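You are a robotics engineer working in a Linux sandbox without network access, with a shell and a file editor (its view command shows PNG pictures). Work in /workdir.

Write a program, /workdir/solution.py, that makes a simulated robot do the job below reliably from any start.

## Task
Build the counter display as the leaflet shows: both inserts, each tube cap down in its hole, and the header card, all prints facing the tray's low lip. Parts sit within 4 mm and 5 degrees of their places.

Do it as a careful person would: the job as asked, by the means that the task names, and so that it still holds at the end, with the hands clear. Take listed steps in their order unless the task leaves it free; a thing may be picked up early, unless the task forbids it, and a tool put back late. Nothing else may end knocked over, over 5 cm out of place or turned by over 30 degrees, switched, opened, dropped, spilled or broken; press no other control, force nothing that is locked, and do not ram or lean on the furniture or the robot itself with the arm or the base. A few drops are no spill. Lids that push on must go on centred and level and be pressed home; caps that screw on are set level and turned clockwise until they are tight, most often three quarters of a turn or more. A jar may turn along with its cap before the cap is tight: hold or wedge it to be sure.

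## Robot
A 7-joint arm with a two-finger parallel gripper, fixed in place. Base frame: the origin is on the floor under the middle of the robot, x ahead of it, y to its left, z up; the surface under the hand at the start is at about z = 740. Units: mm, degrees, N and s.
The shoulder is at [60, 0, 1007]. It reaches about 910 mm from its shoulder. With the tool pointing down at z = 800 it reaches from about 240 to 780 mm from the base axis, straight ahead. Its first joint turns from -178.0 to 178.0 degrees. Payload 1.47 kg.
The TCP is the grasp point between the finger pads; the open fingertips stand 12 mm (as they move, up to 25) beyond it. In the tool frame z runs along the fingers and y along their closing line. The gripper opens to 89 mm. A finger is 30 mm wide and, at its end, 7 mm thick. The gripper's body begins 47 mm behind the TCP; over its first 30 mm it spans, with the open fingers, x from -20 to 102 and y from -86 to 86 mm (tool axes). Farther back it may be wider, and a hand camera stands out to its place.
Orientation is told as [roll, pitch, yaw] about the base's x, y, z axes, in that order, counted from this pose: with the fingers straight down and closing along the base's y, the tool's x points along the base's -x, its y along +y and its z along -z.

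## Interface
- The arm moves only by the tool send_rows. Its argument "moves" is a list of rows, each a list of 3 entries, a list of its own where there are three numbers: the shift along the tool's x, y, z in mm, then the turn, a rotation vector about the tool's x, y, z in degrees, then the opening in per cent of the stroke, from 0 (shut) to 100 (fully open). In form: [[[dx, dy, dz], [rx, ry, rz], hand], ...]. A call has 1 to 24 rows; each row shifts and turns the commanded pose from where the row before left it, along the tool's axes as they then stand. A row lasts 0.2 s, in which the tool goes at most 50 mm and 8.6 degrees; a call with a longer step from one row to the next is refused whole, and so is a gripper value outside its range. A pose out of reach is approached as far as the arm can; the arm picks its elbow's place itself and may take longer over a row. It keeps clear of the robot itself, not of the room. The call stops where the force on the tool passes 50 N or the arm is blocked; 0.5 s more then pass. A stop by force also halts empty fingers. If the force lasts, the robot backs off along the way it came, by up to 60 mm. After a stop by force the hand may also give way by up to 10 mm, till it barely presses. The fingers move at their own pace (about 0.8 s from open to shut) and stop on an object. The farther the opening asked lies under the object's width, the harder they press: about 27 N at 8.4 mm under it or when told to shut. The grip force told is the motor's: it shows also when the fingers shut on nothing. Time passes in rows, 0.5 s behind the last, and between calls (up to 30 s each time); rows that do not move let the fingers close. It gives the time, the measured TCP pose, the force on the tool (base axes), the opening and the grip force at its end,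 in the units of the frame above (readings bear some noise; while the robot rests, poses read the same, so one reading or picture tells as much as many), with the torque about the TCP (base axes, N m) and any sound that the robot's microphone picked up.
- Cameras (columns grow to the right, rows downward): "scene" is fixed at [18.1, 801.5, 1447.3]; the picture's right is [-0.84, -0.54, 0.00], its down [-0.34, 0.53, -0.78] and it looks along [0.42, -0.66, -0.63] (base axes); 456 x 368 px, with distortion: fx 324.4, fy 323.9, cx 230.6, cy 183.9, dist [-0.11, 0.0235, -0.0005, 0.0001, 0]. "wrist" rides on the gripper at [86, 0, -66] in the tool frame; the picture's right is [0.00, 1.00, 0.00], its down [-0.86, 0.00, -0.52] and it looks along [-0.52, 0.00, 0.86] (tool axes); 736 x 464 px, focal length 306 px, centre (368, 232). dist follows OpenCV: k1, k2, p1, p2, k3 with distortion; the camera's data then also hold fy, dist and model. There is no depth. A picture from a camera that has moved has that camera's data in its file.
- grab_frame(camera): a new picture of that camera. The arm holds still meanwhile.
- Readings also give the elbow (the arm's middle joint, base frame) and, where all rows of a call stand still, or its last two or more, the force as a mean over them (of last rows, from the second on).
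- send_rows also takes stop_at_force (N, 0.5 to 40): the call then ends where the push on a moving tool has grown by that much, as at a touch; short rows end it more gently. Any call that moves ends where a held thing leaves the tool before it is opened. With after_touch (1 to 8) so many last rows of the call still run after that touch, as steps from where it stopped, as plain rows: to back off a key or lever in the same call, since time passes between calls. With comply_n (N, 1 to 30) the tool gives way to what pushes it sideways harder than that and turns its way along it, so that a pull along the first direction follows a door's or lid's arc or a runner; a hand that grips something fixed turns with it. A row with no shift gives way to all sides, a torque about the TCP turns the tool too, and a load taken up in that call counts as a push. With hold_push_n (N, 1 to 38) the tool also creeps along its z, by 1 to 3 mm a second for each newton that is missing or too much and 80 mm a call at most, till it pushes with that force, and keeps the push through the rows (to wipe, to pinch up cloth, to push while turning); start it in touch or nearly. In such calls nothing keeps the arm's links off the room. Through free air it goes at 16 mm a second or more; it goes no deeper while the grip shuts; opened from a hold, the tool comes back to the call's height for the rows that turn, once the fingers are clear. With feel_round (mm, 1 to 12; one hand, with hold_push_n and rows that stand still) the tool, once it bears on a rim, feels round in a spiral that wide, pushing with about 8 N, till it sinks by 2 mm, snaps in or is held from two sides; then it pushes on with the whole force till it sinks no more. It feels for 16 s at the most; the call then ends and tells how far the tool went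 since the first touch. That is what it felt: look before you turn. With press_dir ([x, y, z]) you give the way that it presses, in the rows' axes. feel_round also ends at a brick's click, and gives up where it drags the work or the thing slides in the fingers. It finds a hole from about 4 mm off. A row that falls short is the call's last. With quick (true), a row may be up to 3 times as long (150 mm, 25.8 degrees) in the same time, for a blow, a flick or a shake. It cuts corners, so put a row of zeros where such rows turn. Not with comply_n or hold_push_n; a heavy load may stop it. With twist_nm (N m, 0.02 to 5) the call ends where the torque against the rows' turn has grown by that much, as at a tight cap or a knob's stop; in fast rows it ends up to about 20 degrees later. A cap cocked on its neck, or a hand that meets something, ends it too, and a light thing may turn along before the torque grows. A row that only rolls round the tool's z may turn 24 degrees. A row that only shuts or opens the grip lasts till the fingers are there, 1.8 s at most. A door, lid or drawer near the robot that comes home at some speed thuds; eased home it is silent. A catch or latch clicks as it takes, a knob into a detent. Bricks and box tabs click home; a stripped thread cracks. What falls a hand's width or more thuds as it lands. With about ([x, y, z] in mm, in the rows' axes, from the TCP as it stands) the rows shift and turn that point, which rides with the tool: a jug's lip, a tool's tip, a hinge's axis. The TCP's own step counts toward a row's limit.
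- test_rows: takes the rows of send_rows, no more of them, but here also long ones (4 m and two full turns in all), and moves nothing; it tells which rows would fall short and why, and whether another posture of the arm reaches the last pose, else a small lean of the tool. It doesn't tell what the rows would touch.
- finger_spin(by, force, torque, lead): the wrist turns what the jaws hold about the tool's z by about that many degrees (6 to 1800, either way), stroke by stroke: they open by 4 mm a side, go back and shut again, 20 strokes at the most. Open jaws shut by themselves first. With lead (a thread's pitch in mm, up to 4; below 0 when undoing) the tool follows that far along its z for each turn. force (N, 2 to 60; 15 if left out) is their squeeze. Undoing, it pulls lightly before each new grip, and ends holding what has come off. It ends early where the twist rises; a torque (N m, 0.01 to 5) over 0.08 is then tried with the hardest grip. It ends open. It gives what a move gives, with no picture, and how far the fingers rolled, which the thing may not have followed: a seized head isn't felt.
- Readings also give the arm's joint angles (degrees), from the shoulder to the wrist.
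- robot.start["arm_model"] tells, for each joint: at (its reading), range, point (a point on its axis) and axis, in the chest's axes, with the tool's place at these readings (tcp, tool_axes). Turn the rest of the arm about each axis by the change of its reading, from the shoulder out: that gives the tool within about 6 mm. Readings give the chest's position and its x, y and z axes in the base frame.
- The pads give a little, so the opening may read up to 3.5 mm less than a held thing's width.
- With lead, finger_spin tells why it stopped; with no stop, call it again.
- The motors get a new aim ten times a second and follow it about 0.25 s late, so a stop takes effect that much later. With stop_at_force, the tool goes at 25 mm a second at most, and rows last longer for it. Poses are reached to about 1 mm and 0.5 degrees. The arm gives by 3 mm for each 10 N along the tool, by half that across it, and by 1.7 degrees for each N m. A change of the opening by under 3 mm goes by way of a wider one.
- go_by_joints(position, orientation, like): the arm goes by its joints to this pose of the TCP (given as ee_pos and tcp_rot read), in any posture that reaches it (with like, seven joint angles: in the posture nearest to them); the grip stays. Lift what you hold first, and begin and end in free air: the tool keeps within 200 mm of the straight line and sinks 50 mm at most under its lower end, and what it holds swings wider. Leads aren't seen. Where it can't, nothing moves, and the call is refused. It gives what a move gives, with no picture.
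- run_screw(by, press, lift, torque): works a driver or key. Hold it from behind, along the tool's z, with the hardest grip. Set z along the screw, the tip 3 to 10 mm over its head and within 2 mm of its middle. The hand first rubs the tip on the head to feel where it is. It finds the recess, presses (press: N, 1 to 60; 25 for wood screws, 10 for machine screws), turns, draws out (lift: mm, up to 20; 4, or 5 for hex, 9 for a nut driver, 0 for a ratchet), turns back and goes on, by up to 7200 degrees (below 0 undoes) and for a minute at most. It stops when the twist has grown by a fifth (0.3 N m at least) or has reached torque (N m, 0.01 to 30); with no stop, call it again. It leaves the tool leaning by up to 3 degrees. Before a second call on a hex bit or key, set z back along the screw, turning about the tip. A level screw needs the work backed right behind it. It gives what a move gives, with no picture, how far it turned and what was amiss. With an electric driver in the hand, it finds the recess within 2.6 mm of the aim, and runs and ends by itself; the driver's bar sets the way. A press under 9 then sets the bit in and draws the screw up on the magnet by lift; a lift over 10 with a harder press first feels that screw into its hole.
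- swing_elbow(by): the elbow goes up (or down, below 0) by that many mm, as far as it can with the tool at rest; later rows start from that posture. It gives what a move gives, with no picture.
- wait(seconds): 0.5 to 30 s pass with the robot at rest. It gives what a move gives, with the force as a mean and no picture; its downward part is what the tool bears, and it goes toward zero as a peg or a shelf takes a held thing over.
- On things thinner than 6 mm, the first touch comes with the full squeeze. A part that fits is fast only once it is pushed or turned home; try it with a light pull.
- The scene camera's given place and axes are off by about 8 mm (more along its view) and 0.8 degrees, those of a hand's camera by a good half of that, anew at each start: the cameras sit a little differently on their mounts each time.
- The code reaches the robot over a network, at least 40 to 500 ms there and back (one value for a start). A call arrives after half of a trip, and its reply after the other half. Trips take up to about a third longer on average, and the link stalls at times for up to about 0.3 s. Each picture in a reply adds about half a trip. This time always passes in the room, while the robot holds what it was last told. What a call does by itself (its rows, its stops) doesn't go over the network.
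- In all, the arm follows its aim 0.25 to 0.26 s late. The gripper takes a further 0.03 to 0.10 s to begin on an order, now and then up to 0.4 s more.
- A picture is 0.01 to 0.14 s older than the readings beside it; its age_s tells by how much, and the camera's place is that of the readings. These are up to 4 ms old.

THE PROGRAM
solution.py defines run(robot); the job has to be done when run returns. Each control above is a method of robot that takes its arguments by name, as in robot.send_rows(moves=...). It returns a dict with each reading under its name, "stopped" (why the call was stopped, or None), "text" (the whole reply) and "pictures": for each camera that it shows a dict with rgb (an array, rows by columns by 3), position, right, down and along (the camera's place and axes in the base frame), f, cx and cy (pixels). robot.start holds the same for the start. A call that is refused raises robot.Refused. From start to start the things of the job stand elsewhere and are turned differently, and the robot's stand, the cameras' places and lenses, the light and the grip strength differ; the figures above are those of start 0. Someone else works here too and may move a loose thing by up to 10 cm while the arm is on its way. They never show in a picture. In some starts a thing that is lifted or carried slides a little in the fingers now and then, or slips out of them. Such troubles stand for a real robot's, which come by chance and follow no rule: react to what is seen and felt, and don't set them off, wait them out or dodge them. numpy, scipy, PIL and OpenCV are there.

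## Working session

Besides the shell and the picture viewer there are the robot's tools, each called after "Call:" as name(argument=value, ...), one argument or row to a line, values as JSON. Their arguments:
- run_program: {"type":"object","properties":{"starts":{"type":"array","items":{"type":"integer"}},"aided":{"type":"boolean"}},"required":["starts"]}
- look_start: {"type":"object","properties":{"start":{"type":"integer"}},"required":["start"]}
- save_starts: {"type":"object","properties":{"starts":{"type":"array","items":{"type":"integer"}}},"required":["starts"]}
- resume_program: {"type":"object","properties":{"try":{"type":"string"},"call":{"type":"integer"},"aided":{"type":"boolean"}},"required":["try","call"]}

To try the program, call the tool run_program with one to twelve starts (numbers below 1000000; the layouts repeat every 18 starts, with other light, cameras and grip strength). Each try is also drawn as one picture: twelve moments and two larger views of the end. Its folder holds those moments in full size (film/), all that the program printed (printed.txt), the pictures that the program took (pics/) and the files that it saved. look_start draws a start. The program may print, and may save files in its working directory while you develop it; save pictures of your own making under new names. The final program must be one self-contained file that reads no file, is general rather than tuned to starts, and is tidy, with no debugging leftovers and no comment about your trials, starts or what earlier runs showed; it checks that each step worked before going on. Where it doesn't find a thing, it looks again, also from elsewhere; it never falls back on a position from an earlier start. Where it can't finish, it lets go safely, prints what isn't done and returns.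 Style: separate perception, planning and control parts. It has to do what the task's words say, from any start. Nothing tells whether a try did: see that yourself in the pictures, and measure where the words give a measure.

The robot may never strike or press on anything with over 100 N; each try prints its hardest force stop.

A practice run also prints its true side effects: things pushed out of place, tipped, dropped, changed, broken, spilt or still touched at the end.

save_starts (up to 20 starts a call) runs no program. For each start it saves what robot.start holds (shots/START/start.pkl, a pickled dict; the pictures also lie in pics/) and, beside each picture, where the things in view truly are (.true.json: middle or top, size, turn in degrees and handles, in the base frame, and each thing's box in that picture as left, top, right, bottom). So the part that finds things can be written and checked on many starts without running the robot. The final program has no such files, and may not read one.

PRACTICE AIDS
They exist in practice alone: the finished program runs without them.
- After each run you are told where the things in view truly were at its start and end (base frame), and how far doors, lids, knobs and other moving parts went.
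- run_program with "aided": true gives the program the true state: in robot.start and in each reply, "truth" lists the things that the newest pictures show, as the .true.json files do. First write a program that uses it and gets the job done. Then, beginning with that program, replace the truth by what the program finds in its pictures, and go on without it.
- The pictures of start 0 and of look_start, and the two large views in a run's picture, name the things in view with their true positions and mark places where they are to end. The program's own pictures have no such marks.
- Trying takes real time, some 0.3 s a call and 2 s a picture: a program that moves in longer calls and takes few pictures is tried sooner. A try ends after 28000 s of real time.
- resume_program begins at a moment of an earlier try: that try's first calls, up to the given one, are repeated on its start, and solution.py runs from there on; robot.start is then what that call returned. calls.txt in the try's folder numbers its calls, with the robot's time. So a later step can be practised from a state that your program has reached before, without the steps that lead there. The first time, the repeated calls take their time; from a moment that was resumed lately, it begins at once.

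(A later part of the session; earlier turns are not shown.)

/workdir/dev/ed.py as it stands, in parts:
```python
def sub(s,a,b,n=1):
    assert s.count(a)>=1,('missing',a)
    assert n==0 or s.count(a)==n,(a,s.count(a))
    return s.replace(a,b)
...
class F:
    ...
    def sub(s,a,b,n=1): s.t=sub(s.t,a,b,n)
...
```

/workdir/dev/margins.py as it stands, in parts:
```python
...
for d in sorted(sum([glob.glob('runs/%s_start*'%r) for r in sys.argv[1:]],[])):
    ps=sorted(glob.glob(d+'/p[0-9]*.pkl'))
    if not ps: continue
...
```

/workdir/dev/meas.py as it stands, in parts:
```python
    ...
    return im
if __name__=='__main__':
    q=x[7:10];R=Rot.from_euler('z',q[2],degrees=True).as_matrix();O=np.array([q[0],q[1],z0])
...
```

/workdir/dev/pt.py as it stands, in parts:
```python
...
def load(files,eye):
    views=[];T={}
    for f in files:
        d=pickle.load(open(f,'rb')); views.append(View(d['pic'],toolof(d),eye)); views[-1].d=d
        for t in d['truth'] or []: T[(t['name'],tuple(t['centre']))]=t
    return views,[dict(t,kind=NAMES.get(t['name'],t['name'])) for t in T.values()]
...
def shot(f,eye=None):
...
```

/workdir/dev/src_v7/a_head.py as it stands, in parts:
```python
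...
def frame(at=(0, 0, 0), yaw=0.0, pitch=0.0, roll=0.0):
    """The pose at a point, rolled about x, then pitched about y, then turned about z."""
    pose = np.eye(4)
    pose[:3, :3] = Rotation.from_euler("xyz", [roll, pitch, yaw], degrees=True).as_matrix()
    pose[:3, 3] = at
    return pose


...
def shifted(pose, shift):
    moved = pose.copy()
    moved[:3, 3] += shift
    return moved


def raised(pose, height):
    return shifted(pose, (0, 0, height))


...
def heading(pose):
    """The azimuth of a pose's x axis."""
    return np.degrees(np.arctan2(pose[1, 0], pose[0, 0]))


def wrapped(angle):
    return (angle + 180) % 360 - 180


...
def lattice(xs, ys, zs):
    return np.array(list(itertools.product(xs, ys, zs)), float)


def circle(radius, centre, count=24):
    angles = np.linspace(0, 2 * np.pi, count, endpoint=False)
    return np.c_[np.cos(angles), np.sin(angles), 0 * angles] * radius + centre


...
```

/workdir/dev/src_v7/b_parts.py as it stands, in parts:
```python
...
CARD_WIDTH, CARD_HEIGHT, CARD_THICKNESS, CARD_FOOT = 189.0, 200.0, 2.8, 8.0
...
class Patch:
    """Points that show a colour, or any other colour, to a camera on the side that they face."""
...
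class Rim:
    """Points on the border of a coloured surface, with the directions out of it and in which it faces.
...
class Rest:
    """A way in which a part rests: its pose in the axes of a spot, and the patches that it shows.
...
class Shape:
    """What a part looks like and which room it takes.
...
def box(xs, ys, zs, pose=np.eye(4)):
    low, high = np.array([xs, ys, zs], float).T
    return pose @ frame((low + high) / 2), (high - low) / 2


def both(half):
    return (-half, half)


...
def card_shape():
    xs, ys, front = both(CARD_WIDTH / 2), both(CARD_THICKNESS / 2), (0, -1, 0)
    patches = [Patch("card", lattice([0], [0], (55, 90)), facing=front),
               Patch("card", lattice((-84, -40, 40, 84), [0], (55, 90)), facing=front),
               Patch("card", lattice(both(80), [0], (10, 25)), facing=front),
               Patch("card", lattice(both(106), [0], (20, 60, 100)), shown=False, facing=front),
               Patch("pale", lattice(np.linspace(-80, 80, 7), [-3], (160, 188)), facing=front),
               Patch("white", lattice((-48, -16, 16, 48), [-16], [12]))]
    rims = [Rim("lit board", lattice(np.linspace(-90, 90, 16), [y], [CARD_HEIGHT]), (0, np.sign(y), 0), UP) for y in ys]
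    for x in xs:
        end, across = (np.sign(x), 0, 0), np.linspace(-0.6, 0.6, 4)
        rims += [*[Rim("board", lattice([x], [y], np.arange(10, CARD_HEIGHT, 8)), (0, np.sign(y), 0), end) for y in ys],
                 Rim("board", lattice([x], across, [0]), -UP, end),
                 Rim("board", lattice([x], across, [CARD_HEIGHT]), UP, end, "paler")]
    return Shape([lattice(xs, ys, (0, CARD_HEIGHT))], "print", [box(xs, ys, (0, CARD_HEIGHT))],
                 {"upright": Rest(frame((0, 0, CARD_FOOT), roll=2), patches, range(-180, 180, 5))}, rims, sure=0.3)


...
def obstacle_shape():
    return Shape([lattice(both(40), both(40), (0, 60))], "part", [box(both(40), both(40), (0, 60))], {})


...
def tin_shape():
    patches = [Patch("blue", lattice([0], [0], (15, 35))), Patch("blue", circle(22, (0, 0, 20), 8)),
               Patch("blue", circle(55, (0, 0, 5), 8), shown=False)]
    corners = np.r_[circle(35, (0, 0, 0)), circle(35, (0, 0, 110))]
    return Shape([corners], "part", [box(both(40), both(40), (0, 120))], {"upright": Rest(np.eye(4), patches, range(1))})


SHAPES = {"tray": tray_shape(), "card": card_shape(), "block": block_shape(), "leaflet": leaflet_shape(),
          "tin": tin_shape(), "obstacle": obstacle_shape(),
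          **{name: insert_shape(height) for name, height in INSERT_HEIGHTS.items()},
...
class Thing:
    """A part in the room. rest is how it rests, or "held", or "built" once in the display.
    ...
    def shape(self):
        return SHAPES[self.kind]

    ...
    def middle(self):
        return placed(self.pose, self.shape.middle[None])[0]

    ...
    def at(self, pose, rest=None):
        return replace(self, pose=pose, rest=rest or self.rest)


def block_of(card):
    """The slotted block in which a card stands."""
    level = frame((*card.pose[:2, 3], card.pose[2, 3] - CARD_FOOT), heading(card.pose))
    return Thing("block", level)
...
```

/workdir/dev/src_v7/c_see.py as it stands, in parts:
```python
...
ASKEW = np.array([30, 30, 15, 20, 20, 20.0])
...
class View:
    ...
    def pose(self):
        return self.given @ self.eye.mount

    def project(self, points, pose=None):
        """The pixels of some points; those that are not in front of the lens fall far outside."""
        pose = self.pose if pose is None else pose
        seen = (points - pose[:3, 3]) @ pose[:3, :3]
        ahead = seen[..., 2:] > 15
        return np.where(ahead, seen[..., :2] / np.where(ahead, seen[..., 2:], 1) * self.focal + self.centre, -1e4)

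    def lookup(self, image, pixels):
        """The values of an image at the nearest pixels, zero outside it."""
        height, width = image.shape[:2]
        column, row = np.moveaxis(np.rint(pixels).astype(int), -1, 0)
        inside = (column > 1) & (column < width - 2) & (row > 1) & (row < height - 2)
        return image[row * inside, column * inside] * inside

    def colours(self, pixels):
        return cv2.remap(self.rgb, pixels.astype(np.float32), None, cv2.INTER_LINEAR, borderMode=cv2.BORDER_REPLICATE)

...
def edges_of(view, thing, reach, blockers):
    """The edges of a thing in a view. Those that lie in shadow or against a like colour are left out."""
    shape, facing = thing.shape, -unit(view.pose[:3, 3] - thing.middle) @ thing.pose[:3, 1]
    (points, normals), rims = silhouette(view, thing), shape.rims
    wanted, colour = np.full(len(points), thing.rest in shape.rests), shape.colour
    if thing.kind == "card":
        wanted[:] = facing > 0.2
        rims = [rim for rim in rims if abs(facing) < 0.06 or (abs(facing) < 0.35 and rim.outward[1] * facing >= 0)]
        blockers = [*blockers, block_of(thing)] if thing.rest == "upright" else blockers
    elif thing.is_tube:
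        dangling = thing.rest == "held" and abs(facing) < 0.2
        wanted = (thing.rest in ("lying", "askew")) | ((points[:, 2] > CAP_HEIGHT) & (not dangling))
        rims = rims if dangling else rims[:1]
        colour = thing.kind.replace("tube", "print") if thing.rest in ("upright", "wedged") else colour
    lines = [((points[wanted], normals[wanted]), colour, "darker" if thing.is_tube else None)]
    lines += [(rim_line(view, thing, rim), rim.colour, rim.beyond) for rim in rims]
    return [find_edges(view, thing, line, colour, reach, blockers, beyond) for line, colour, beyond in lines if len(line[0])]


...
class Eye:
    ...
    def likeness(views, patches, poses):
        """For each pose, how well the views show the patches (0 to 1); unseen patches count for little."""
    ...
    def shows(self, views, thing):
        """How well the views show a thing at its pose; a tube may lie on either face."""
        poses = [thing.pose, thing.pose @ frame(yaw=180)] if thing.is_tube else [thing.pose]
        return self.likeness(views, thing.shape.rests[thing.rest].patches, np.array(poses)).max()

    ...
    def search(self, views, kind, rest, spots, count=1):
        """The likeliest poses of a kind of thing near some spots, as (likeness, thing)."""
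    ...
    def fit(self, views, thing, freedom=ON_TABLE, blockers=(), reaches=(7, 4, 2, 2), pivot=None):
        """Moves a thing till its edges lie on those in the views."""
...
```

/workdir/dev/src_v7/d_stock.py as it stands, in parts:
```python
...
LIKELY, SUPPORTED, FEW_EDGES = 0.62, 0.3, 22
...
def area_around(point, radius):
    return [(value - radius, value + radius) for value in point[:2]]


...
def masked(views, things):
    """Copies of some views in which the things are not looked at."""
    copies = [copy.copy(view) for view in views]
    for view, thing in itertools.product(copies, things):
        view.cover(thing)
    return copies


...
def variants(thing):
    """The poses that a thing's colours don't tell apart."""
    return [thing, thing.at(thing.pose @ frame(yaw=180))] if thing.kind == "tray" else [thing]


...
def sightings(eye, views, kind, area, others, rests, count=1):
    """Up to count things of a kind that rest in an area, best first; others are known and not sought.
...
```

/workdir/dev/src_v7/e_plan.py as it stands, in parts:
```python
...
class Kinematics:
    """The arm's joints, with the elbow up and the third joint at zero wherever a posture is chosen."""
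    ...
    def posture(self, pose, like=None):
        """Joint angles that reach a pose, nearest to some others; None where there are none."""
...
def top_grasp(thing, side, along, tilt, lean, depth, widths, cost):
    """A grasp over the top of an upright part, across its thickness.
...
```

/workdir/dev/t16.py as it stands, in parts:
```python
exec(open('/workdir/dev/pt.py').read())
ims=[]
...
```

```bash
cd /workdir && cp solution.py dev/final_v7.py && cat dev/pt.py && ls runs/039_start0 | tr '\n' ' ' | cut -c1-600; for i in 0 1 2 3 4 5 6 7 8 9 10 11; do echo "-- $i"; grep -A7 '=== CARDDROP' runs/039_start$i/log.txt | cut -c1-210; done
```

```text
import pickle,glob,sys,time
for f in ('a_head','b_parts','c_see','d_stock','e_plan'): exec(open(f'/workdir/dev/src/{f}.py').read())
_Eye=Eye
NOM=np.array([[0,-np.cos(np.radians(31)),-np.sin(np.radians(31)),86],[1,0,0,0],[0,-np.sin(np.radians(31)),np.cos(np.radians(31)),-66],[0,0,0,1.]])
def Eye():
    return _Eye(dict(position=NOM[:3,3],right=NOM[:3,0],down=NOM[:3,1],along=NOM[:3,2]),np.eye(4))
def toolof(d): r=d['rot']; return frame(d['ee'],r[2],r[1],r[0])@np.diag([-1.,1,-1,1])
np.set_printoptions(precision=2,suppress=True,linewidth=170)
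NAMES={'display tray':'tray','tall display insert':'tall insert','low display insert':'low insert','header card':'card','body cream travel tube':'cream tube','foot balm travel tube':'pink tube','hand cream travel tube':'green tube','display leaflet':'leaflet','slotted block':'block'}
def load(files,eye):
    views=[];T={}
    for f in files:
        d=pickle.load(open(f,'rb')); views.append(View(d['pic'],toolof(d),eye)); views[-1].d=d
        for t in d['truth'] or []: T[(t['name'],tuple(t['centre']))]=t
    return views,[dict(t,kind=NAMES.get(t['name'],t['name'])) for t in T.values()]
def err(th,T):
    m=th.middle
    if th.kind=='leaflet': m=placed(th.pose,np.array([[0,96.5,132.]]))[0]
    c=[t for t in T if t['kind']==th.kind]
    if not c: return np.r_[m[:2],0]
    t=min(c,key=lambda t:np.linalg.norm(t['centre']-m)); dy=wrapped(heading(th.pose)-t['yaw'])
    if 'insert' in th.kind: dy=(dy+90)%180-90
    return np.r_[(m-t['centre'])[:2],dy]
def draw(view,things,scale=1,reach=None):
    im=cv2.resize(np.clip(view.rgb,0,255).astype(np.uint8)[:,:,::-1],None,fx=scale,fy=scale,interpolation=cv2.INTER_CUBIC)
    m=cv2.resize((~view.open).astype(np.uint8),None,fx=scale,fy=scale,interpolation=cv2.INTER_NEAREST)>0
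    im[m]=im[m]//2+np.uint8([60,0,0])
    for th in things:
        for line in [silhouette(view,th)]+[rim_line(view,th,r) for r in th.shape.rims]:
            for u in view.project(placed(th.pose,line[0])): cv2.circle(im,tuple(((u+.5)*scale).astype(int)),0 if scale<2 else 1,(0,0,255),-1)
        if reach:
            for e in edges_of(view,th,reach,[o for o in things if o is not th]):
                for u in e.pixels: cv2.circle(im,tuple(((u+.5)*scale).astype(int)),0 if scale<2 else 1,(0,255,0),-1)
    return im
RUNS=sorted(glob.glob('/workdir/runs/009_*')+glob.glob('/workdir/runs/010_*'))
def topdown(W,title='',sc=0.55,extra=()):
    im=np.full((int(800*sc),int(1200*sc),3),235,np.uint8)
    f=lambda P:np.c_[(700-P[:,1])*sc,(950-P[:,0])*sc].astype(np.int32)
    col={'tray':(30,50,90),'card':(0,0,0),'block':(160,160,160),'leaflet':(255,200,200),'tin':(200,80,0),'tall insert':(60,140,190),'low insert':(110,190,230),'cream tube':(120,200,200),'pink tube':(160,110,240),'green tube':(80,160,60)}
    for t in sorted(W,key=lambda t:(t.kind!='leaflet',t.kind!='tray')):
        cv2.fillConvexPoly(im,cv2.convexHull(f(placed(t.pose,t.shape.corners))),col[t.kind])
        if t.is_tube: cv2.circle(im,tuple(f(placed(t.pose,np.array([[0,0,8.]])))[0]),3,(0,0,0),-1)
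        if t.kind=='tray': cv2.polylines(im,[f(placed(t.pose,np.array([[-99,60,0],[99,60,0.]])))],0,(0,0,255),2)
    for r in (320,690): cv2.circle(im,tuple(f(np.array([[60,0.]]))[0]),int(r*sc),(200,200,200),1)
    for P in extra:
        for u in f(P): cv2.circle(im,tuple(u),1,(0,0,255),-1)
    cv2.putText(im,title,(4,16),0,0.55,(0,0,0),1); return im
def shot(f,eye=None):
    d=pickle.load(open(f,'rb')); p=d['pic']; p['rgb']=cv2.imdecode(p['png'],1)
    if eye is None:
        eye=Eye(); eye.mount,eye.table,eye.grey=d['mount'],d['table'],d['grey']; eye.given=d.get('given',NOM)
    v=View(p,d['tool'],eye); v.d=d; v.things=[Thing(*t) for t in d['things']]
    for t in v.things:
        if t.rest=='held': t.pose=d['tool']@d['hold']
    v.truth=d['truth']; v.held=next((t for t in v.things if t.rest=='held'),None)
    v.get=lambda k:[t for t in v.things if t.kind==k][0]
    return v
calls.txt film film.png log.txt p000.pkl p001.pkl p002.pkl p003.pkl p004.pkl p005.pkl p006.pkl p007.pkl p008.pkl p009.pkl p010.pkl p011.pkl p012.pkl p013.pkl p014.pkl p015.pkl p016.pkl p017.pkl p018.pkl p019.pkl p020.pkl p021.pkl p022.pkl p023.pkl p024.pkl p025.pkl p026.pkl p027.pkl p028.pkl p029.pkl p030.pkl p031.pkl p032.pkl p033.pkl p034.pkl p035.pkl p036.pkl p037.pkl p038.pkl p039.pkl p040.pkl p041.pkl p042.pkl p043.pkl p044.pkl p045.pkl p046.pkl p047.pkl p048.pkl p049.pkl p050.pkl p051.pkl p052.pkl p053.pkl p054.pkl p055.pkl p056.pkl p057.pkl p058.pkl p059.pkl p060.pkl p061.pkl p062.pkl p
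-- 0
 580   886 === CARDDROP 4 29 [ 613.7  -64.3 1067.7]
 582   887   fell [([530.0, -67.0, 772.0], -134.0, 78)] block [ 625.  -161.8  757.5] tray [526.2 144.9 759.5]
 582   887   TROUBLE the arm was stopped
Stopped: test ends. Not done: card.
-- 1
 543   834 === CARDDROP 7 12 [ 580.6  -22.8 1022.3]
 545   835   fell [([663.0, -63.0, 761.0], -133.0, 79)] block [ 778.4 -183.3  757.4] tray [490.4  57.7 759.4]
 545   835   TROUBLE the arm was stopped
 549   839   display p066 True (np.int64(144), np.float64(0.65)) moved [0.  0.9] [-0.5  0.6  0.4  0.8] [-171.7   62.9   83.4  -46.2] [-0.9 -0.5  0.4 -0. ]
 549   839   refit p066 card False 0.00 moved [0. 0. 0.] err [-171.7   62.9   83.4  -46.2] tilt 79
 563   863    REFUSED go_by_joints it found no way there; nothing moved
 566   866   refit p070 card False 0.03 moved [0. 0. 0.] err [-171.7   62.9   83.4  -46.2] tilt 79
 566   866   refit p070 card False 0.02 moved [0. 0. 0.] err [-171.7   62.9   83.4  -46.2] tilt 79
-- 2
 644  1176 === CARDDROP 10 32 [ 609.6  -88.  1070.2]
 646  1177   fell [([636.0, -101.0, 779.0], 171.0, 68)] block [ 597.1 -249.   757.6] tray [635.7  79.4 759.6]
 646  1177   TROUBLE the arm was stopped
Stopped: test ends. Not done: card.
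-- 3
 556   893 === CARDDROP 9 12 [ 691.4  195.2 1014.1]
 558   895   fell [([742.0, 154.0, 799.0], -90.0, 55)] block [756.3 -17.2 757.4] tray [623.7 218.4 759.4]
 558   895   TROUBLE the arm was stopped
 562   899   refit p066 tall insert False 0.39 moved [0. 0. 0.] err [-0.5 -0.3  0.4  0.5] tilt 0
 562   899   display p066 True (np.int64(109), np.float64(0.37)) moved [-0.5 -0.2] [-0.8  0.1  0.4  0.4] [-61.2  75.7  45.4  11.4] [-0.5 -0.3  0.4  0.5]
 562   899   refit p066 card False 0.03 moved [0. 0. 0.] err [-61.2  75.7  45.4  11.4] tilt 55
 580   933   refit p070 card False 0.05 moved [0. 0. 0.] err [-61.2  75.7  45.4  11.4] tilt 55
 580   933   refit p070 card False 0.01 moved [0. 0. 0.] err [-61.2  75.7  45.4  11.4] tilt 55
-- 4
 640  1052 === CARDDROP 16 35 [ 550.3  135.6 1143.1]
 642  1053   fell [([555.0, 79.0, 820.0], 1.0, 38)] block [617.7 -45.3 757.6] tray [551.9 207.6 759.6]
 642  1053   TROUBLE the arm was stopped
 646  1057   display p079 True (np.int64(204), np.float64(0.71)) moved [3.  0.5] [ 2.9  0.1  0.6 -0.2] [-60.3 117.3  24.6  99.8] [ 0.8 -0.5  0.6 -0.4]
 646  1057   refit p079 card False 0.03 moved [0. 0. 0.] err [-60.3 117.3  24.6  99.8] tilt 38
 662  1085   refit p083 card False 0.03 moved [0. 0. 0.] err [-60.3 117.3  24.6  99.8] tilt 38
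 662  1085   refit p083 card False 0.02 moved [0. 0. 0.] err [-60.3 117.3  24.6  99.8] tilt 38
 662  1085   refit p083 card False 0.16 moved [0. 0. 0.] err [-60.3 117.3  24.6  99.8] tilt 38
-- 5
 569   826 === CARDDROP 5 19 [ 517.7    9.8 1090.2]
 571   827   fell [([611.0, -9.0, 761.0], -47.0, 90)] block [ 496.9 -116.5  757.4] tray [498.7 141.5 759.4]
 571   827   TROUBLE the arm was stopped
Stopped: test ends. Not done: card.
-- 6
 792  1411 === CARDDROP 9 16 [ 569.   -31.1 1020.3]
 794  1413   fell [([636.0, -147.0, 746.0], -127.0, 91)] block [ 467.9 -134.9  757.5] tray [561.8 149.4 759.5]
 794  1413   TROUBLE the arm was stopped
Stopped: test ends. Not done: card.
-- 7
 501   778 === CARDDROP 12 17 [ 563.     4.7 1017.9]
 503   779   fell [([599.0, -30.0, 808.0], -172.0, 48)] block [ 719.9 -153.4  757.5] tray [526.3  81.6 759.5]
 503   779   TROUBLE the arm was stopped
 507   783   refit p062 tall insert False 0.40 moved [0. 0. 0.] err [ 0.3  0.2  0.5 -0.4] tilt 0
 507   783   display p062 True (np.int64(94), np.float64(0.43)) moved [-0. -0.] [ 0.3 -0.4  0.5 -0.3] [-89.2  55.2  36.5 -24.3] [ 0.3  0.2  0.5 -0.4]
 507   783   refit p062 card False 0.02 moved [0. 0. 0.] err [-89.2  55.2  36.5 -24.3] tilt 48
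 523   810   refit p066 card False 0.03 moved [0. 0. 0.] err [-89.2  55.2  36.5 -24.3] tilt 48
 523   810   refit p066 card False 0.03 moved [0. 0. 0.] err [-89.2  55.2  36.5 -24.3] tilt 48
-- 8
 582   998 === CARDDROP 19 40 [ 609.8  -38.3 1089. ]
 584   999   fell [([618.0, -35.0, 824.0], 179.0, 34)] block [ 720.5 -153.1  757.6] tray [659.2  84.3 759.6]
 584   999   TROUBLE the arm was stopped
Stopped: test ends. Not done: card.
-- 9
 793  1189 === CARDDROP 6 26 [ 556.3   39.  1089.2]
 795  1190   fell [([460.0, 28.0, 741.0], -75.0, 90)] block [621.1 -57.7 757.3] tray [566.7 233.3 759.3]
 795  1190   TROUBLE the arm was stopped
Stopped: test ends. Not done: card.
-- 10
 633  1012 === CARDDROP 8 13 [ 660.9   51.9 1009.8]
 635  1013   fell [([690.0, 2.0, 772.0], 176.0, 72)] block [ 733.7 -160.2  757.4] tray [614.3 146.9 759.4]
 635  1013   TROUBLE the arm was stopped
 639  1017   display p077 True (np.int64(114), np.float64(0.49)) moved [-0.1 -0.2] [-0.8 -0.4  0.4 -0.5] [-80.4  86.1  72.4  -0.5] [ 0.7  0.1  0.4 -0.4]
 639  1017   refit p077 card False 0.04 moved [0. 0. 0.] err [-80.4  86.1  72.4  -0.5] tilt 72
 655  1046   refit p081 card False 0.29 moved [0. 0. 0.] err [-80.4  86.1  72.4  -0.5] tilt 72
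 655  1046   refit p081 card False 0.28 moved [0. 0. 0.] err [-80.4  86.1  72.4  -0.5] tilt 72
 655  1046   refit p081 card False 0.00 moved [0. 0. 0.] err [-80.4  86.1  72.4  -0.5] tilt 72
-- 11
 647   989 === CARDDROP 14 35 [ 582.4  -74.8 1090.7]
 649   990   fell [([576.0, -173.0, 765.0], -9.0, 90)] block [ 634.  -195.9  757.3] tray [698.4  78.5 759.3]
 649   990   TROUBLE the arm was stopped
Stopped: test ends. Not done: card.
```

```bash
cd /workdir && cat > dev/cd1.py <<'E'
exec(open('/workdir/dev/pt.py').read())
import re
def dropshots(run,i):
    d=f'/workdir/runs/{run}_start{i}'; L=open(d+'/log.txt').read()
    n=int(re.search(r'(\d+) +\d+ === CARDDROP',L).group(1)); out=[]
    for f in sorted(glob.glob(d+'/p[0-9]*.pkl'))[::-1]:
        if pickle.load(open(f,'rb'))['call']<=n: break
        out.append(f)
    return out[::-1]
if __name__=='__main__':
    ims=[]
    for i in range(12):
        F=dropshots('039',i); print(i,[f[-8:-4] for f in F])
        best=None
        for f in F[1:]:
            v=shot(f); c=[t for t in v.truth if t['kind']=='card']
            if not c: continue
            u=v.project(np.array([c[0]['centre']]))[0]; s=np.linalg.norm(u-(368,200))+ (0 if v.pose[2,2]>-0.9 else 60)
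            if best is None or s<best[0]: best=(s,v,u,f)
        s,v,u,f=best; im=np.clip(v.rgb,0,255).astype(np.uint8)[:,:,::-1]
        x=int(np.clip(u[0]-170,0,736-340)); y=int(np.clip(u[1]-150,0,464-300)); im=im[y:y+300,x:x+340].copy(); cv2.putText(im,f'{i} {f[-8:-4]}',(4,16),0,0.55,(0,255,255),1); ims.append(im)
    cv2.imwrite('/workdir/view/cd1.png',np.vstack([np.hstack(ims[k:k+4]) for k in (0,4,8)]))
E
python3 dev/cd1.py
```

```text
0 ['p069', 'p070', 'p071', 'p072', 'p073', 'p074', 'p075', 'p076', 'p077', 'p078', 'p079', 'p080']
1 ['p065', 'p066', 'p067', 'p068', 'p069', 'p070', 'p071', 'p072', 'p073', 'p074', 'p075', 'p076', 'p077', 'p078', 'p079', 'p080', 'p081']
2 ['p077', 'p078', 'p079', 'p080', 'p081', 'p082', 'p083', 'p084', 'p085', 'p086', 'p087', 'p088']
3 ['p065', 'p066', 'p067', 'p068', 'p069', 'p070', 'p071', 'p072', 'p073', 'p074', 'p075', 'p076', 'p077', 'p078', 'p079', 'p080', 'p081']
4 ['p078', 'p079', 'p080', 'p081', 'p082', 'p083', 'p084', 'p085', 'p086', 'p087', 'p088', 'p089', 'p090', 'p091', 'p092', 'p093', 'p094']
5 ['p065', 'p066', 'p067', 'p068', 'p069', 'p070', 'p071', 'p072', 'p073', 'p074', 'p075', 'p076']
6 ['p103', 'p104', 'p105', 'p106', 'p107', 'p108', 'p109', 'p110', 'p111', 'p112', 'p113', 'p114']
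7 ['p061', 'p062', 'p063', 'p064', 'p065', 'p066', 'p067', 'p068', 'p069', 'p070', 'p071', 'p072', 'p073', 'p074', 'p075', 'p076', 'p077']
8 ['p068', 'p069', 'p070', 'p071', 'p072', 'p073', 'p074', 'p075', 'p076', 'p077', 'p078', 'p079']
9 ['p102', 'p103', 'p104', 'p105', 'p106', 'p107', 'p108', 'p109', 'p110', 'p111', 'p112', 'p113']
10 ['p076', 'p077', 'p078', 'p079', 'p080', 'p081', 'p082', 'p083', 'p084', 'p085', 'p086', 'p087', 'p088', 'p089', 'p090', 'p091', 'p092']
11 ['p073', 'p074', 'p075', 'p076', 'p077', 'p078', 'p079', 'p080', 'p081', 'p082', 'p083', 'p084']
```

View /workdir/view/cd1.png

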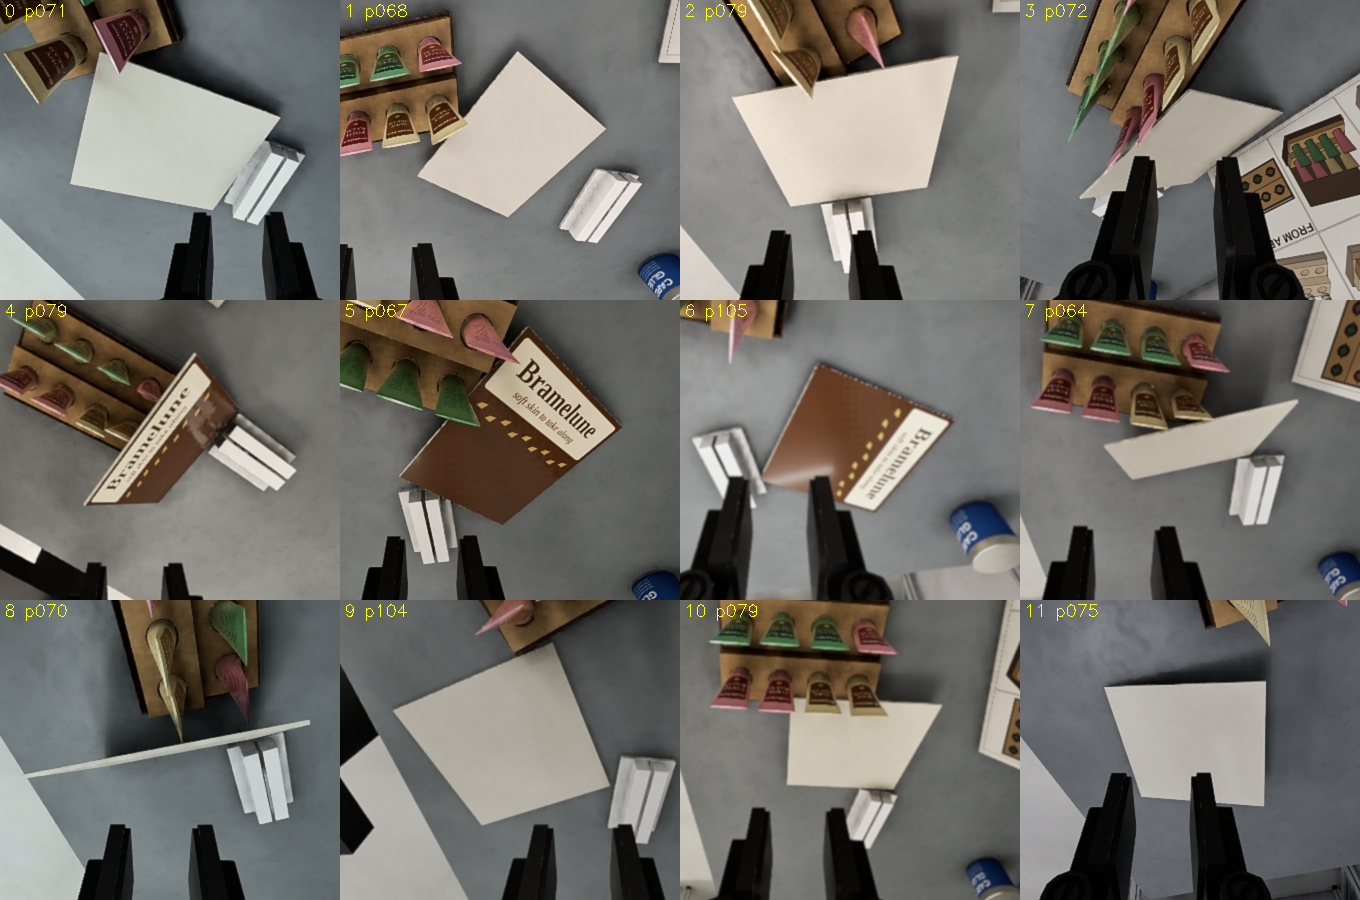

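```bash
cd /workdir && cat dev/slips2.py; python3 dev/slips2.py 032 034 035 036 038 039 2>&1 | tail -70 | cut -c1-200
```

```text
import re,glob,numpy as np,collections
takes=collections.Counter(); drops=collections.defaultdict(list); slides=collections.defaultdict(list); n=0; per=[]
for f in sorted(sum([glob.glob('runs/%s_*/log.txt'%g) for g in ('032','034','035','036','038')],[])):
    n+=1; key=None; c=0
    for l in open(f):
        m=re.search(r'take (\w+ ?\w*) (\w+) \[(.*?)\] -> (\w+) .*\] (\w+) cost',l)
        if m: key=(m[1].split()[-1],m[5],m[4]); o=np.array(m[3].split(),float); t0=None; takes[key]+=1; tt=int(l.split()[1])
        if key is None: continue
        if 'took w' in l: t0=int(l.split()[1])
        m=re.search(r'left the tool.*?\[(.*?)\]',l)
        if m:
            p=np.array(eval(m[1])); drops[key].append('%s/%d'%('L' if t0 is None else int(l.split()[1])-t0,np.linalg.norm((p-o)[:2]))); c+=1
        elif 'has left the fingers' in l: drops[key].append('?'); c+=1
        m=re.search(r'hold p\d+ \w+ \S+ \[(.*?)\]',l)
        if m:
            v=np.array(m[1].split(),float); d=np.linalg.norm(v[:3])
            if d>4: slides[key].append('%d(z%d)'%(d,v[2]))
    per.append(c)
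print(n,collections.Counter(per))
for k in takes: print(k,takes[k],'\n   drops',*drops[k],'\n   slides',*slides[k])
54 Counter({0: 34, 2: 7, 1: 4, 4: 4, 3: 2, 6: 2, 5: 1})
('insert', 'top', 'built') 131 
   drops 3/272 4/113 ? ? 
   slides 7(z-7) 6(z-6) 8(z-7) 7(z-7) 11(z-10) 6(z-6) 5(z-5) 9(z-8)
('tube', 'flanks', 'upright') 436 
   drops 4/35 4/73 5/27 5/56 7/63 3/75 3/30 ? 12/34 2/15 1/1 8/43 1/1 1/9 19/41 2/1 4/87 
   slides 4(z4) 4(z4) 4(z4) 5(z5) 37(z-37) 4(z4) 5(z4) 5(z4) 10(z10)
('tube', 'top', 'built') 444 
   drops 2/113 3/66 1/0 2/201 6/171 2/217 1/2 2/2 1/1 1/1 6/233 4/197 4/121 1/2 2/204 2/1 1/1 1/2 0/2 2/194 3/188 3/63 1/2 1/4 2/103 3/92 
   slides 6(z-6) 4(z-1) 4(z-4) 5(z-5) 4(z-4) 4(z0) 4(z-4) 5(z-5) 9(z-9) 6(z-6) 4(z-3) 6(z-6) 4(z-4) 4(z-4) 4(z-4) 7(z-7)
('card', 'top', 'built') 55 
   drops 1/25 1/26 
   slides 7(z0) 5(z0) 4(z0) 4(z0) 9(z-1) 6(z-2) 10(z-5) 4(z-1) 6(z-2) 6(z-3)
('tube', 'flanks', 'lying') 122 
   drops 1/20 4/63 1/12 1/12 3/11 1/12 
   slides
('insert', 'top', 'upright') 29 
   drops ? 
   slides
('tube', 'anyhow', 'askew') 4 
   drops 1/25 
   slides
```

```bash
cd /workdir && cat > dev/cd2.py <<'E'
exec(open('/workdir/dev/pt.py').read())
ims=[]
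for i in (0,1,3,4,6,9):
    xs,ys=np.arange(1000,-60,-3.),np.arange(900,-700,-3.)
    acc=np.zeros((len(xs),len(ys),3)); w=np.zeros((len(xs),len(ys)))
    last=shot(f'/workdir/runs/039_start{i}/p020.pkl')
    for k in range(7):
        v=shot(f'/workdir/runs/039_start{i}/p{k:03d}.pkl',last.eye)
        P=np.stack(np.broadcast_arrays(xs[:,None],ys[None],740.),-1); u=v.project(P)
        ok=v.lookup(v.open,u)*1.0/(1+np.linalg.norm(u-v.centre,axis=-1)/100)**6
        acc+=v.colours(u)*ok[...,None]; w+=ok
    im=(acc/np.maximum(w,1e-12)[...,None]).astype(np.uint8)[:,:,::-1].copy()
    for x in range(0,1001,200): cv2.line(im,(0,int((1000-x)/3)),(12,int((1000-x)/3)),(0,0,255),1); cv2.putText(im,str(x),(14,int((1000-x)/3)+4),0,0.35,(0,0,255),1)
    cv2.circle(im,(300,int(940/3)),5,(0,0,255),-1); cv2.putText(im,str(i),(60,16),0,0.55,(0,255,255),1); ims.append(im)
cv2.imwrite('/workdir/view/cd2.png',np.vstack([np.hstack(ims[k:k+3]) for k in (0,3)]))
E
python3 dev/cd2.py
```

```text
(no output)
```

View /workdir/view/cd2.png

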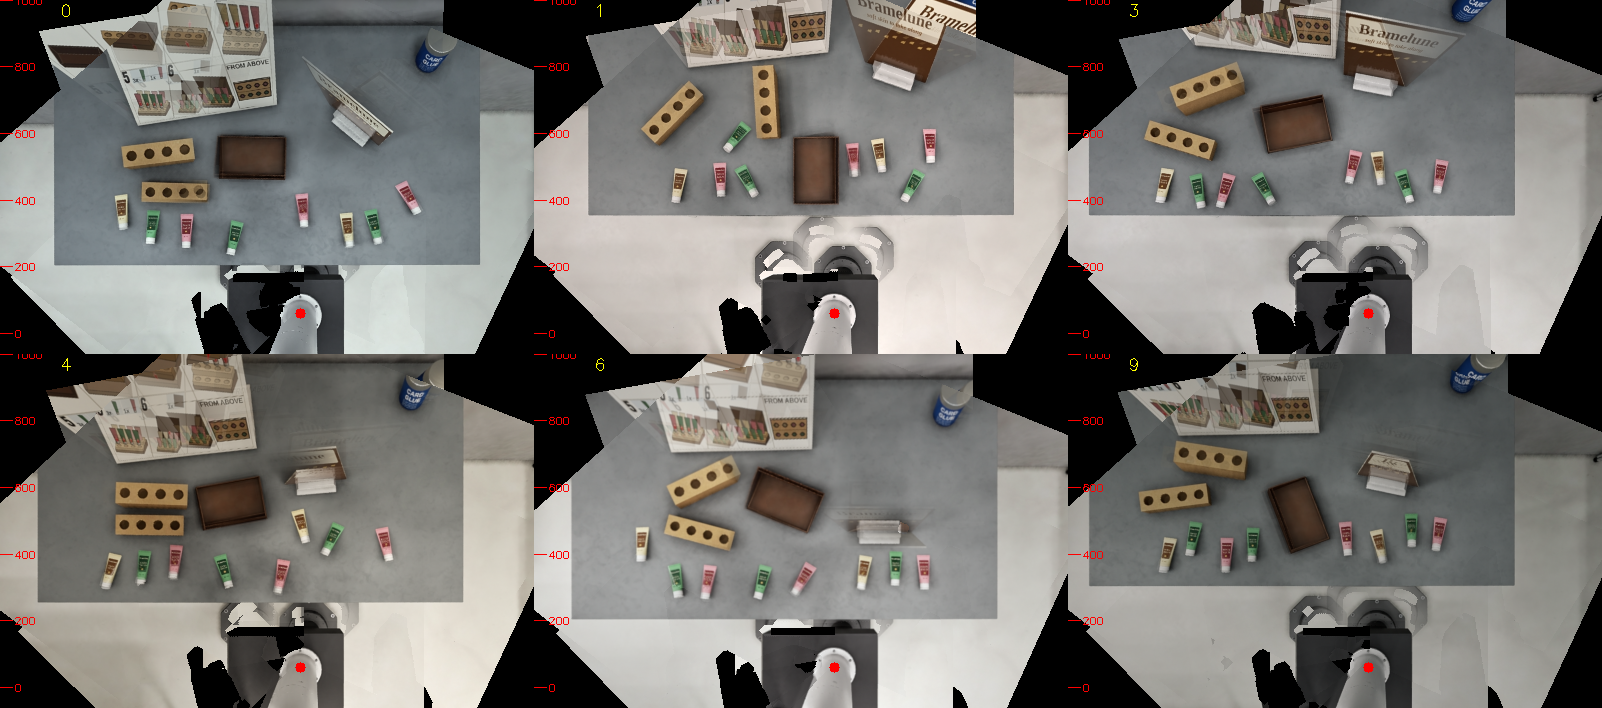

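```bash
cd /workdir && cat > dev/cd3.py <<'E'
__name__='x'
exec(open('/workdir/dev/cd1.py').read())
for i in range(12):
    F=dropshots('039',i); T={}
    for f in F:
        for t in pickle.load(open(f,'rb'))['truth']: T[(t['kind'],tuple(np.round(np.array(t['centre'])/15)))]=t
    T=list(T.values()); tr=[t for t in T if t['kind']=='tray'][-1]; c=[t for t in T if t['kind']=='card'][-1]
    v=shot(F[0]); b=[t for t in T if t['kind']=='block']
    print(i,'tubes',[(round(wrapped(t['yaw']-tr['yaw'])),t['tilt']) for t in T if t['kind'].endswith('tube')],'block moved',b and (b[-1]['centre']-v.get('block').middle).round(), b and b[-1]['tilt'])
    print('    ',c,'drop',v.held.pose[:3,3].round() if v.held else None,v.held and round(heading(v.held.pose)))
K=Kinematics((60,0,1007))
for ex in (205,280,355):
  print('edge',ex)
  for y in (-420,-350,-280,-210,-140,250,350,450):
    s=''
    for face in (1,-1):
      card=Thing('card',frame((ex+60,y,741.4),90)@frame(roll=-90)@frame(yaw=180*(face<0))@frame((0,0,-100)),'askew')
      for lean in (45,35,25):
        ok=[]
        for side in (0,180):
            for tilt in (0,15,-15):
                g=max((top_grasp(card,side,45,tilt,sg*lean,24,(2.8,40,22),0) for sg in (1,-1)),key=lambda g:-g.pose[2,2])
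                j=K.posture(g.pose); ok.append('.' if j is None else '#' if K.posture(raised(g.pose,150),j) is not None and K.posture(shifted(g.pose,-60*g.pose[:3,2]),j) is not None else 'o')
        s+=' '+''.join(ok)
      break
    print('  y',y,s)
E
python3 dev/cd3.py
```

```text
0 tubes [(0, 0), (-1, 0), (0, 0), (0, 0), (0, 0), (0, 0), (0, 0), (0, 0)] block moved [-1. -0. -0.] 0
     {'name': 'header card', 'centre': [530.0, -67.0, 772.0], 'size': [189.0, 3.0, 200.0], 'yaw': -134.0, 'tilt': 78, 'foot_top_z': [740.0, 805.0], 'kind': 'card'} drop [595. -74. 865.] -163
1 tubes [(22, 0), (1, 0), (1, 0), (0, 0), (1, 0), (0, 0), (0, 0), (0, 0)] block moved [ 34. -12.  -0.] 0
     {'name': 'header card', 'centre': [663.0, -63.0, 761.0], 'size': [189.0, 3.0, 200.0], 'yaw': -133.0, 'tilt': 79, 'foot_top_z': [740.0, 782.0], 'kind': 'card'} drop [565. -32. 819.] -165
2 tubes [(12, 9), (0, 2), (0, 0), (0, 0), (0, 0), (0, 0), (0, 0), (0, 0)] block moved [-0. -1. -1.] 0
     {'name': 'header card', 'centre': [636.0, -101.0, 779.0], 'size': [189.0, 3.0, 200.0], 'yaw': 171.0, 'tilt': 68, 'foot_top_z': [740.0, 818.0], 'kind': 'card'} drop [588. -89. 867.] -178
3 tubes [(0, 0), (0, 0), (-1, 0), (0, 0), (-5, 9), (1, 0), (0, 0), (1, 0)] block moved [-0.  0. -0.] 0
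     {'name': 'header card', 'centre': [742.0, 154.0, 799.0], 'size': [189.0, 3.0, 200.0], 'yaw': -90.0, 'tilt': 55, 'foot_top_z': [740.0, 858.0], 'kind': 'card'} drop [686. 223. 812.] -79
4 tubes [(-1, 0), (3, 10), (0, 0), (0, 0), (-1, 0), (0, 0), (0, 0), (0, 0)] block moved [-1.  0. -1.] 0
     {'name': 'header card', 'centre': [555.0, 79.0, 820.0], 'size': [189.0, 3.0, 200.0], 'yaw': 1.0, 'tilt': 38, 'foot_top_z': [740.0, 899.0], 'kind': 'card'} drop [531. 122. 940.] 37
5 tubes [(0, 0), (-1, 0), (0, 0), (-1, 0), (-1, 0), (2, 0), (-1, 0), (-1, 0)] block moved [-1.  0. -0.] 0
     {'name': 'header card', 'centre': [611.0, -9.0, 761.0], 'size': [189.0, 3.0, 200.0], 'yaw': -47.0, 'tilt': 90, 'foot_top_z': [740.0, 782.0], 'kind': 'card'} drop [530. -12. 888.] -67
6 tubes [(0, 0), (-1, 0), (0, 0), (0, 0), (-1, 0), (0, 0), (-1, 0), (-1, 0)] block moved [-1. -0. -0.] 0
     {'name': 'header card', 'centre': [636.0, -147.0, 746.0], 'size': [189.0, 3.0, 200.0], 'yaw': -127.0, 'tilt': 91, 'foot_top_z': [740.0, 751.0], 'kind': 'card'} drop [578. -12. 817.] -126
7 tubes [(6, 10), (0, 0), (0, 0), (0, 0), (-1, 0), (0, 0), (0, 0), (0, 0)] block moved [-1.  0. -0.] 0
     {'name': 'header card', 'centre': [599.0, -30.0, 808.0], 'size': [189.0, 3.0, 200.0], 'yaw': -172.0, 'tilt': 48, 'foot_top_z': [740.0, 876.0], 'kind': 'card'} drop [540.   6. 815.] 178
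8 tubes [(0, 0), (2, 5), (0, 0), (0, 0), (0, 0), (0, 0), (0, 0), (0, 0)] block moved [-1.  0. -1.] 0
     {'name': 'header card', 'centre': [618.0, -35.0, 824.0], 'size': [189.0, 3.0, 200.0], 'yaw': 179.0, 'tilt': 34, 'foot_top_z': [740.0, 908.0], 'kind': 'card'} drop [589. -40. 886.] -175
9 tubes [(0, 0), (0, 0), (0, 0), (0, 0), (0, 0), (-1, 0), (-1, 0), (-1, 0)] block moved [-1. -0. -0.] 0
     {'name': 'header card', 'centre': [460.0, 28.0, 741.0], 'size': [189.0, 3.0, 200.0], 'yaw': -75.0, 'tilt': 90, 'foot_top_z': [740.0, 743.0], 'kind': 'card'} drop [549.  60. 886.] -61
10 tubes [(3, 0), (0, 0), (0, 0), (-1, 0), (-1, 0), (-1, 0), (0, 0), (0, 0)] block moved [ 6. -2. -0.] 0
     {'name': 'header card', 'centre': [690.0, 2.0, 772.0], 'size': [189.0, 3.0, 200.0], 'yaw': 176.0, 'tilt': 72, 'foot_top_z': [740.0, 804.0], 'kind': 'card'} drop [638.  48. 807.] -170
11 tubes [(0, 0), (-1, 0), (0, 0), (1, 0), (0, 0), (1, 0), (1, 0), (1, 0)] block moved [-1.  1. -0.] 0
     {'name': 'header card', 'centre': [576.0, -173.0, 765.0], 'size': [189.0, 3.0, 200.0], 'yaw': -9.0, 'tilt': 90, 'foot_top_z': [740.0, 791.0], 'kind': 'card'} drop [560. -71. 888.] -7
edge 205
  y -420  ###### ###### ######
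  y -350  ###### ###### ######
  y -280  #.#### #.#### #o####
  y -210  ..###. ..###o o.###o
  y -140  ....#. ....#. ...o#.
  y 250  ##o..# ##oo.# ###o.#
  y 350  ###### ###### ######
  y 450  ###### ###### ######
edge 280
  y -420  ###### ###### ######
  y -350  ###### ###### ######
  y -280  o.#### o.#### o.####
  y -210  ..o##. ..o##o ..o##o
  y -140  ....#. ....#. ...o#.
  y 250  ##o..# ##oo.# ##oo.#
  y 350  ###### ###### ######
  y 450  ###### ###### ######
edge 355
  y -420  ###### ###### ######
  y -350  ###### ###### ######
  y -280  #o#### #o#### #o####
  y -210  o.###o ..###o ..o##o
  y -140  ...o#. ...o#. ...o#.
  y 250  ###o.# ###o.# ###o.#
  y 350  ###### ###### ######
  y 450  ###### ###### ######
```

```bash
cd /workdir && cat dev/ed.py && python3 - <<'E'
exec(open('/workdir/dev/ed.py').read())
with F('b_parts') as f:
    f.sub('''    rims = [Rim("lit board", lattice(np.linspace(-90, 90, 16)''','''    around = np.r_[lattice(both(105), [0], (15, 70, 130, 185)), lattice((-80, -27, 27, 80), [0], (-10, 210))]
    fallen = [Patch("print", lattice((-55, 0, 55), [0], (45, 100, 155))), Patch("print", lattice(both(82), [0], (12, 100, 188))),
              Patch("print", lattice((-82, -27, 27, 82), [0], (12, 188))), Patch("print", around, shown=False)]
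    rests = {"upright": Rest(frame((0, 0, CARD_FOOT), roll=2), patches, range(-180, 180, 5)),
             "askew": Rest(frame(roll=-90) @ frame((0, 0, -CARD_HEIGHT / 2)), fallen, range(-180, 180, 10),
                           range(-12, 13, 12), range(0, 61, 12), range(2, 90, 12))}
    rims = [Rim("lit board", lattice(np.linspace(-90, 90, 16)''')
    f.sub('''    return Shape([lattice(xs, ys, (0, CARD_HEIGHT))], "print", [box(xs, ys, (0, CARD_HEIGHT))],
                 {"upright": Rest(frame((0, 0, CARD_FOOT), roll=2), patches, range(-180, 180, 5))}, rims, sure=0.3)
''','''    return Shape([lattice(xs, ys, (0, CARD_HEIGHT))], "print", [box(xs, ys, (0, CARD_HEIGHT))], rests, rims, sure=0.3)


def brink_shape():
    """The table's near edge. Its box is the table's top, and its outline the floor that shows beyond it."""
    xs = np.outer(both(1), range(200, 400, 25)).ravel()
    patches = [Patch("table", lattice(xs, [8], [0])), Patch("table", lattice(xs, [-8], [0]), shown=False)]
    return Shape([lattice(both(1200), (-600, 0), [0])], "table", [box(both(1200), (0, 900), (-60, 0))],
                 {"upright": Rest(np.eye(4), patches, range(-110, -69, 2))})
''')
    f.sub('''"tin": tin_shape(), "obstacle": obstacle_shape(),''','''"tin": tin_shape(), "obstacle": obstacle_shape(), "brink": brink_shape(),''')
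with F('c_see') as f:
    f.sub('''        wanted[:] = facing > 0.2
''','''        wanted[:] = (abs(facing) if thing.rest == "askew" else facing) > 0.2
''')
with F('d_stock') as f:
    f.sub('''    return [thing, thing.at(thing.pose @ frame(yaw=180))] if thing.kind == "tray" else [thing]
''','''    if thing.kind == "card" and thing.rest == "askew":
        return [thing, thing.spun(pitch=90)]
    return [thing, thing.spun(yaw=180)] if thing.kind == "tray" else [thing]


def right_way_up(eye, views, card, former):
    """A fallen card turned as its print shows. Where only its back shows, it is taken to have toppled from its former pose."""
    _, brown, _, _, header, _ = card.shape.rests["upright"].patches
    flips = [card.spun(yaw, pitch) for yaw in (0, 180) for pitch in (0, 180)]
    return max(flips, key=lambda flip: eye.likeness(views, [brown, header], flip.pose[None])[0] + 0.05 * flip.pose[:3, 0] @ former[:3, 0])


def brink_of(eye, views):
    """The table's near edge, or None."""
    found = eye.search(views, "brink", "upright", lattice(range(100, 600, 4), [0], [eye.table]))
    return next((brink for likeness, brink in found if likeness > LIKELY), None)
''')
with F('b_parts') as f:
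    f.sub('''        return replace(self, pose=pose, rest=rest or self.rest)
''','''        return replace(self, pose=pose, rest=rest or self.rest)

    def spun(self, yaw=0.0, pitch=0.0):
        """The thing turned about its own axes through its middle."""
        return self.at(self.pose @ frame(self.shape.middle, yaw, pitch) @ frame(-self.shape.middle))
''')
E
cat > dev/cd4.py <<'E'
__name__='x'
exec(open('/workdir/dev/cd1.py').read())
run=sys.argv[1]; ims=[]
for i in map(int,sys.argv[2:]):
    F=dropshots(run,i); v0=shot(F[0]); eye=v0.eye
    over=[shot(f'/workdir/runs/{run}_start{i}/p{k:03d}.pkl',eye) for k in range(7)]
    t0=time.time(); r=eye.search(over,'brink','upright',lattice(range(100,600,4),[0],[eye.table])); brink=r[0][1]
    print(i,'brink %.2f'%r[0][0],brink.pose[:3,3],'%.1f'%heading(brink.pose),'%.1fs'%(time.time()-t0))
    views=[shot(f,eye) for f in F[-11:-7]]; T=[t for f in F for t in pickle.load(open(f,'rb'))['truth'] if t['kind']=='card'][-1]
    things=[t for t in views[0].things if t.kind!='card']; old=views[0].get('card')
    t0=time.time(); found=sightings(eye,masked(views,[brink]),'card',area_around(v0.held.middle,190),things,['askew'])
    if found:
        c=right_way_up(eye,views,found[0],v0.held.pose); fit=eye.fit(views,c,ASKEW,things)
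        print('   err',c.middle-T['centre'],'yaw %.0f'%wrapped(heading(c.pose)-T['yaw']),'tilt %.0f/%d'%(np.degrees(np.arccos(c.pose[2,2])),T['tilt']),'n',fit.count,'share %.2f'%fit.share,'like %.2f'%eye.shows(views,c),'%.1fs'%(time.time()-t0),flush=True)
    else: print('   none','%.1fs'%(time.time()-t0),flush=True)
E
nproc; (for g in "0 1 2" "3 4 5" "6 7 8" "9 10 11"; do python3 dev/cd4.py 039 $g > /tmp/cd4_${g%% *}.txt 2>&1 & done; wait; cat /tmp/cd4_0.txt /tmp/cd4_3.txt /tmp/cd4_6.txt /tmp/cd4_9.txt)
```

```text
def sub(s,a,b,n=1):
    assert s.count(a)>=1,('missing',a)
    assert n==0 or s.count(a)==n,(a,s.count(a))
    return s.replace(a,b)
def between(s,a,b,new):
    i=s.index(a); j=s.index(b,i) if b else len(s)
    return s[:i]+new+s[j:]
class F:
    def __init__(s,name): s.p='/workdir/dev/'+(name if '.' in name else 'src/'+name+'.py')
    def __enter__(s): s.t=open(s.p).read(); return s
    def __exit__(s,e,*a):
        if e is None: open(s.p,'w').write(s.t)
    def sub(s,a,b,n=1): s.t=sub(s.t,a,b,n)
    def between(s,a,b,new): s.t=between(s.t,a,b,new)
2
0 brink 0.97 [208.45   3.91 740.48] -90.1 0.1s
   err [-0.    0.    0.93] yaw -0 tilt 78/78 n 550 share 0.78 like 0.91 35.7s
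1 brink 0.94 [353.55  -1.62 740.38] -90.1 0.0s
   err [ 0.08 -0.23  1.15] yaw -0 tilt 79/79 n 628 share 0.92 like 0.95 23.7s
2 brink 0.87 [351.94  -3.51 740.58] -90.2 0.0s
   err [-0.59 -0.29  0.77] yaw 0 tilt 68/68 n 637 share 0.83 like 0.92 24.0s
3 brink 0.95 [352.91  -3.66 740.38] -89.9 0.0s
   err [-0.65  0.08  0.56] yaw -0 tilt 55/55 n 507 share 0.78 like 0.86 27.5s
4 brink 0.93 [257.67   1.23 740.58] -89.9 0.0s
   err [ 0.03 -0.31 -0.14] yaw -0 tilt 38/38 n 407 share 0.83 like 0.86 19.9s
5 brink 0.95 [257.11   4.9  740.38] -90.2 0.1s
   err [ 0.08  0.37 -0.22] yaw 0 tilt 90/90 n 623 share 0.82 like 0.92 27.3s
6 brink 0.96 [206.52   3.32 740.48] -89.9 0.1s
   err [ 0.64 -1.33 -1.64] yaw 0 tilt 91/91 n 565 share 0.79 like 0.96 19.6s
7 brink 0.98 [305.09  -1.3  740.48] -89.9 0.0s
   err [0.12 0.48 1.02] yaw 0 tilt 48/48 n 537 share 0.81 like 0.91 27.2s
8 brink 0.91 [401.24  -3.37 740.58] -90.2 0.1s
   err [-0.44 -0.01  0.67] yaw -0 tilt 34/34 n 625 share 0.87 like 0.86 25.1s
9 brink 0.95 [305.14  -1.87 740.28] -89.9 0.0s
   err [0.23 0.53 1.18] yaw 0 tilt 90/90 n 728 share 0.95 like 0.91 34.1s
10 brink 0.93 [400.46  -1.66 740.38] -89.9 0.0s
   err [ 0.34 -0.21  0.51] yaw 0 tilt 72/72 n 584 share 0.78 like 0.92 29.3s
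11 brink 0.94 [349.62  -3.85 740.28] -90.0 0.0s
   err [-0.07 -0.32  0.73] yaw 0 tilt 90/90 n 776 share 0.99 like 0.97 18.8s
```

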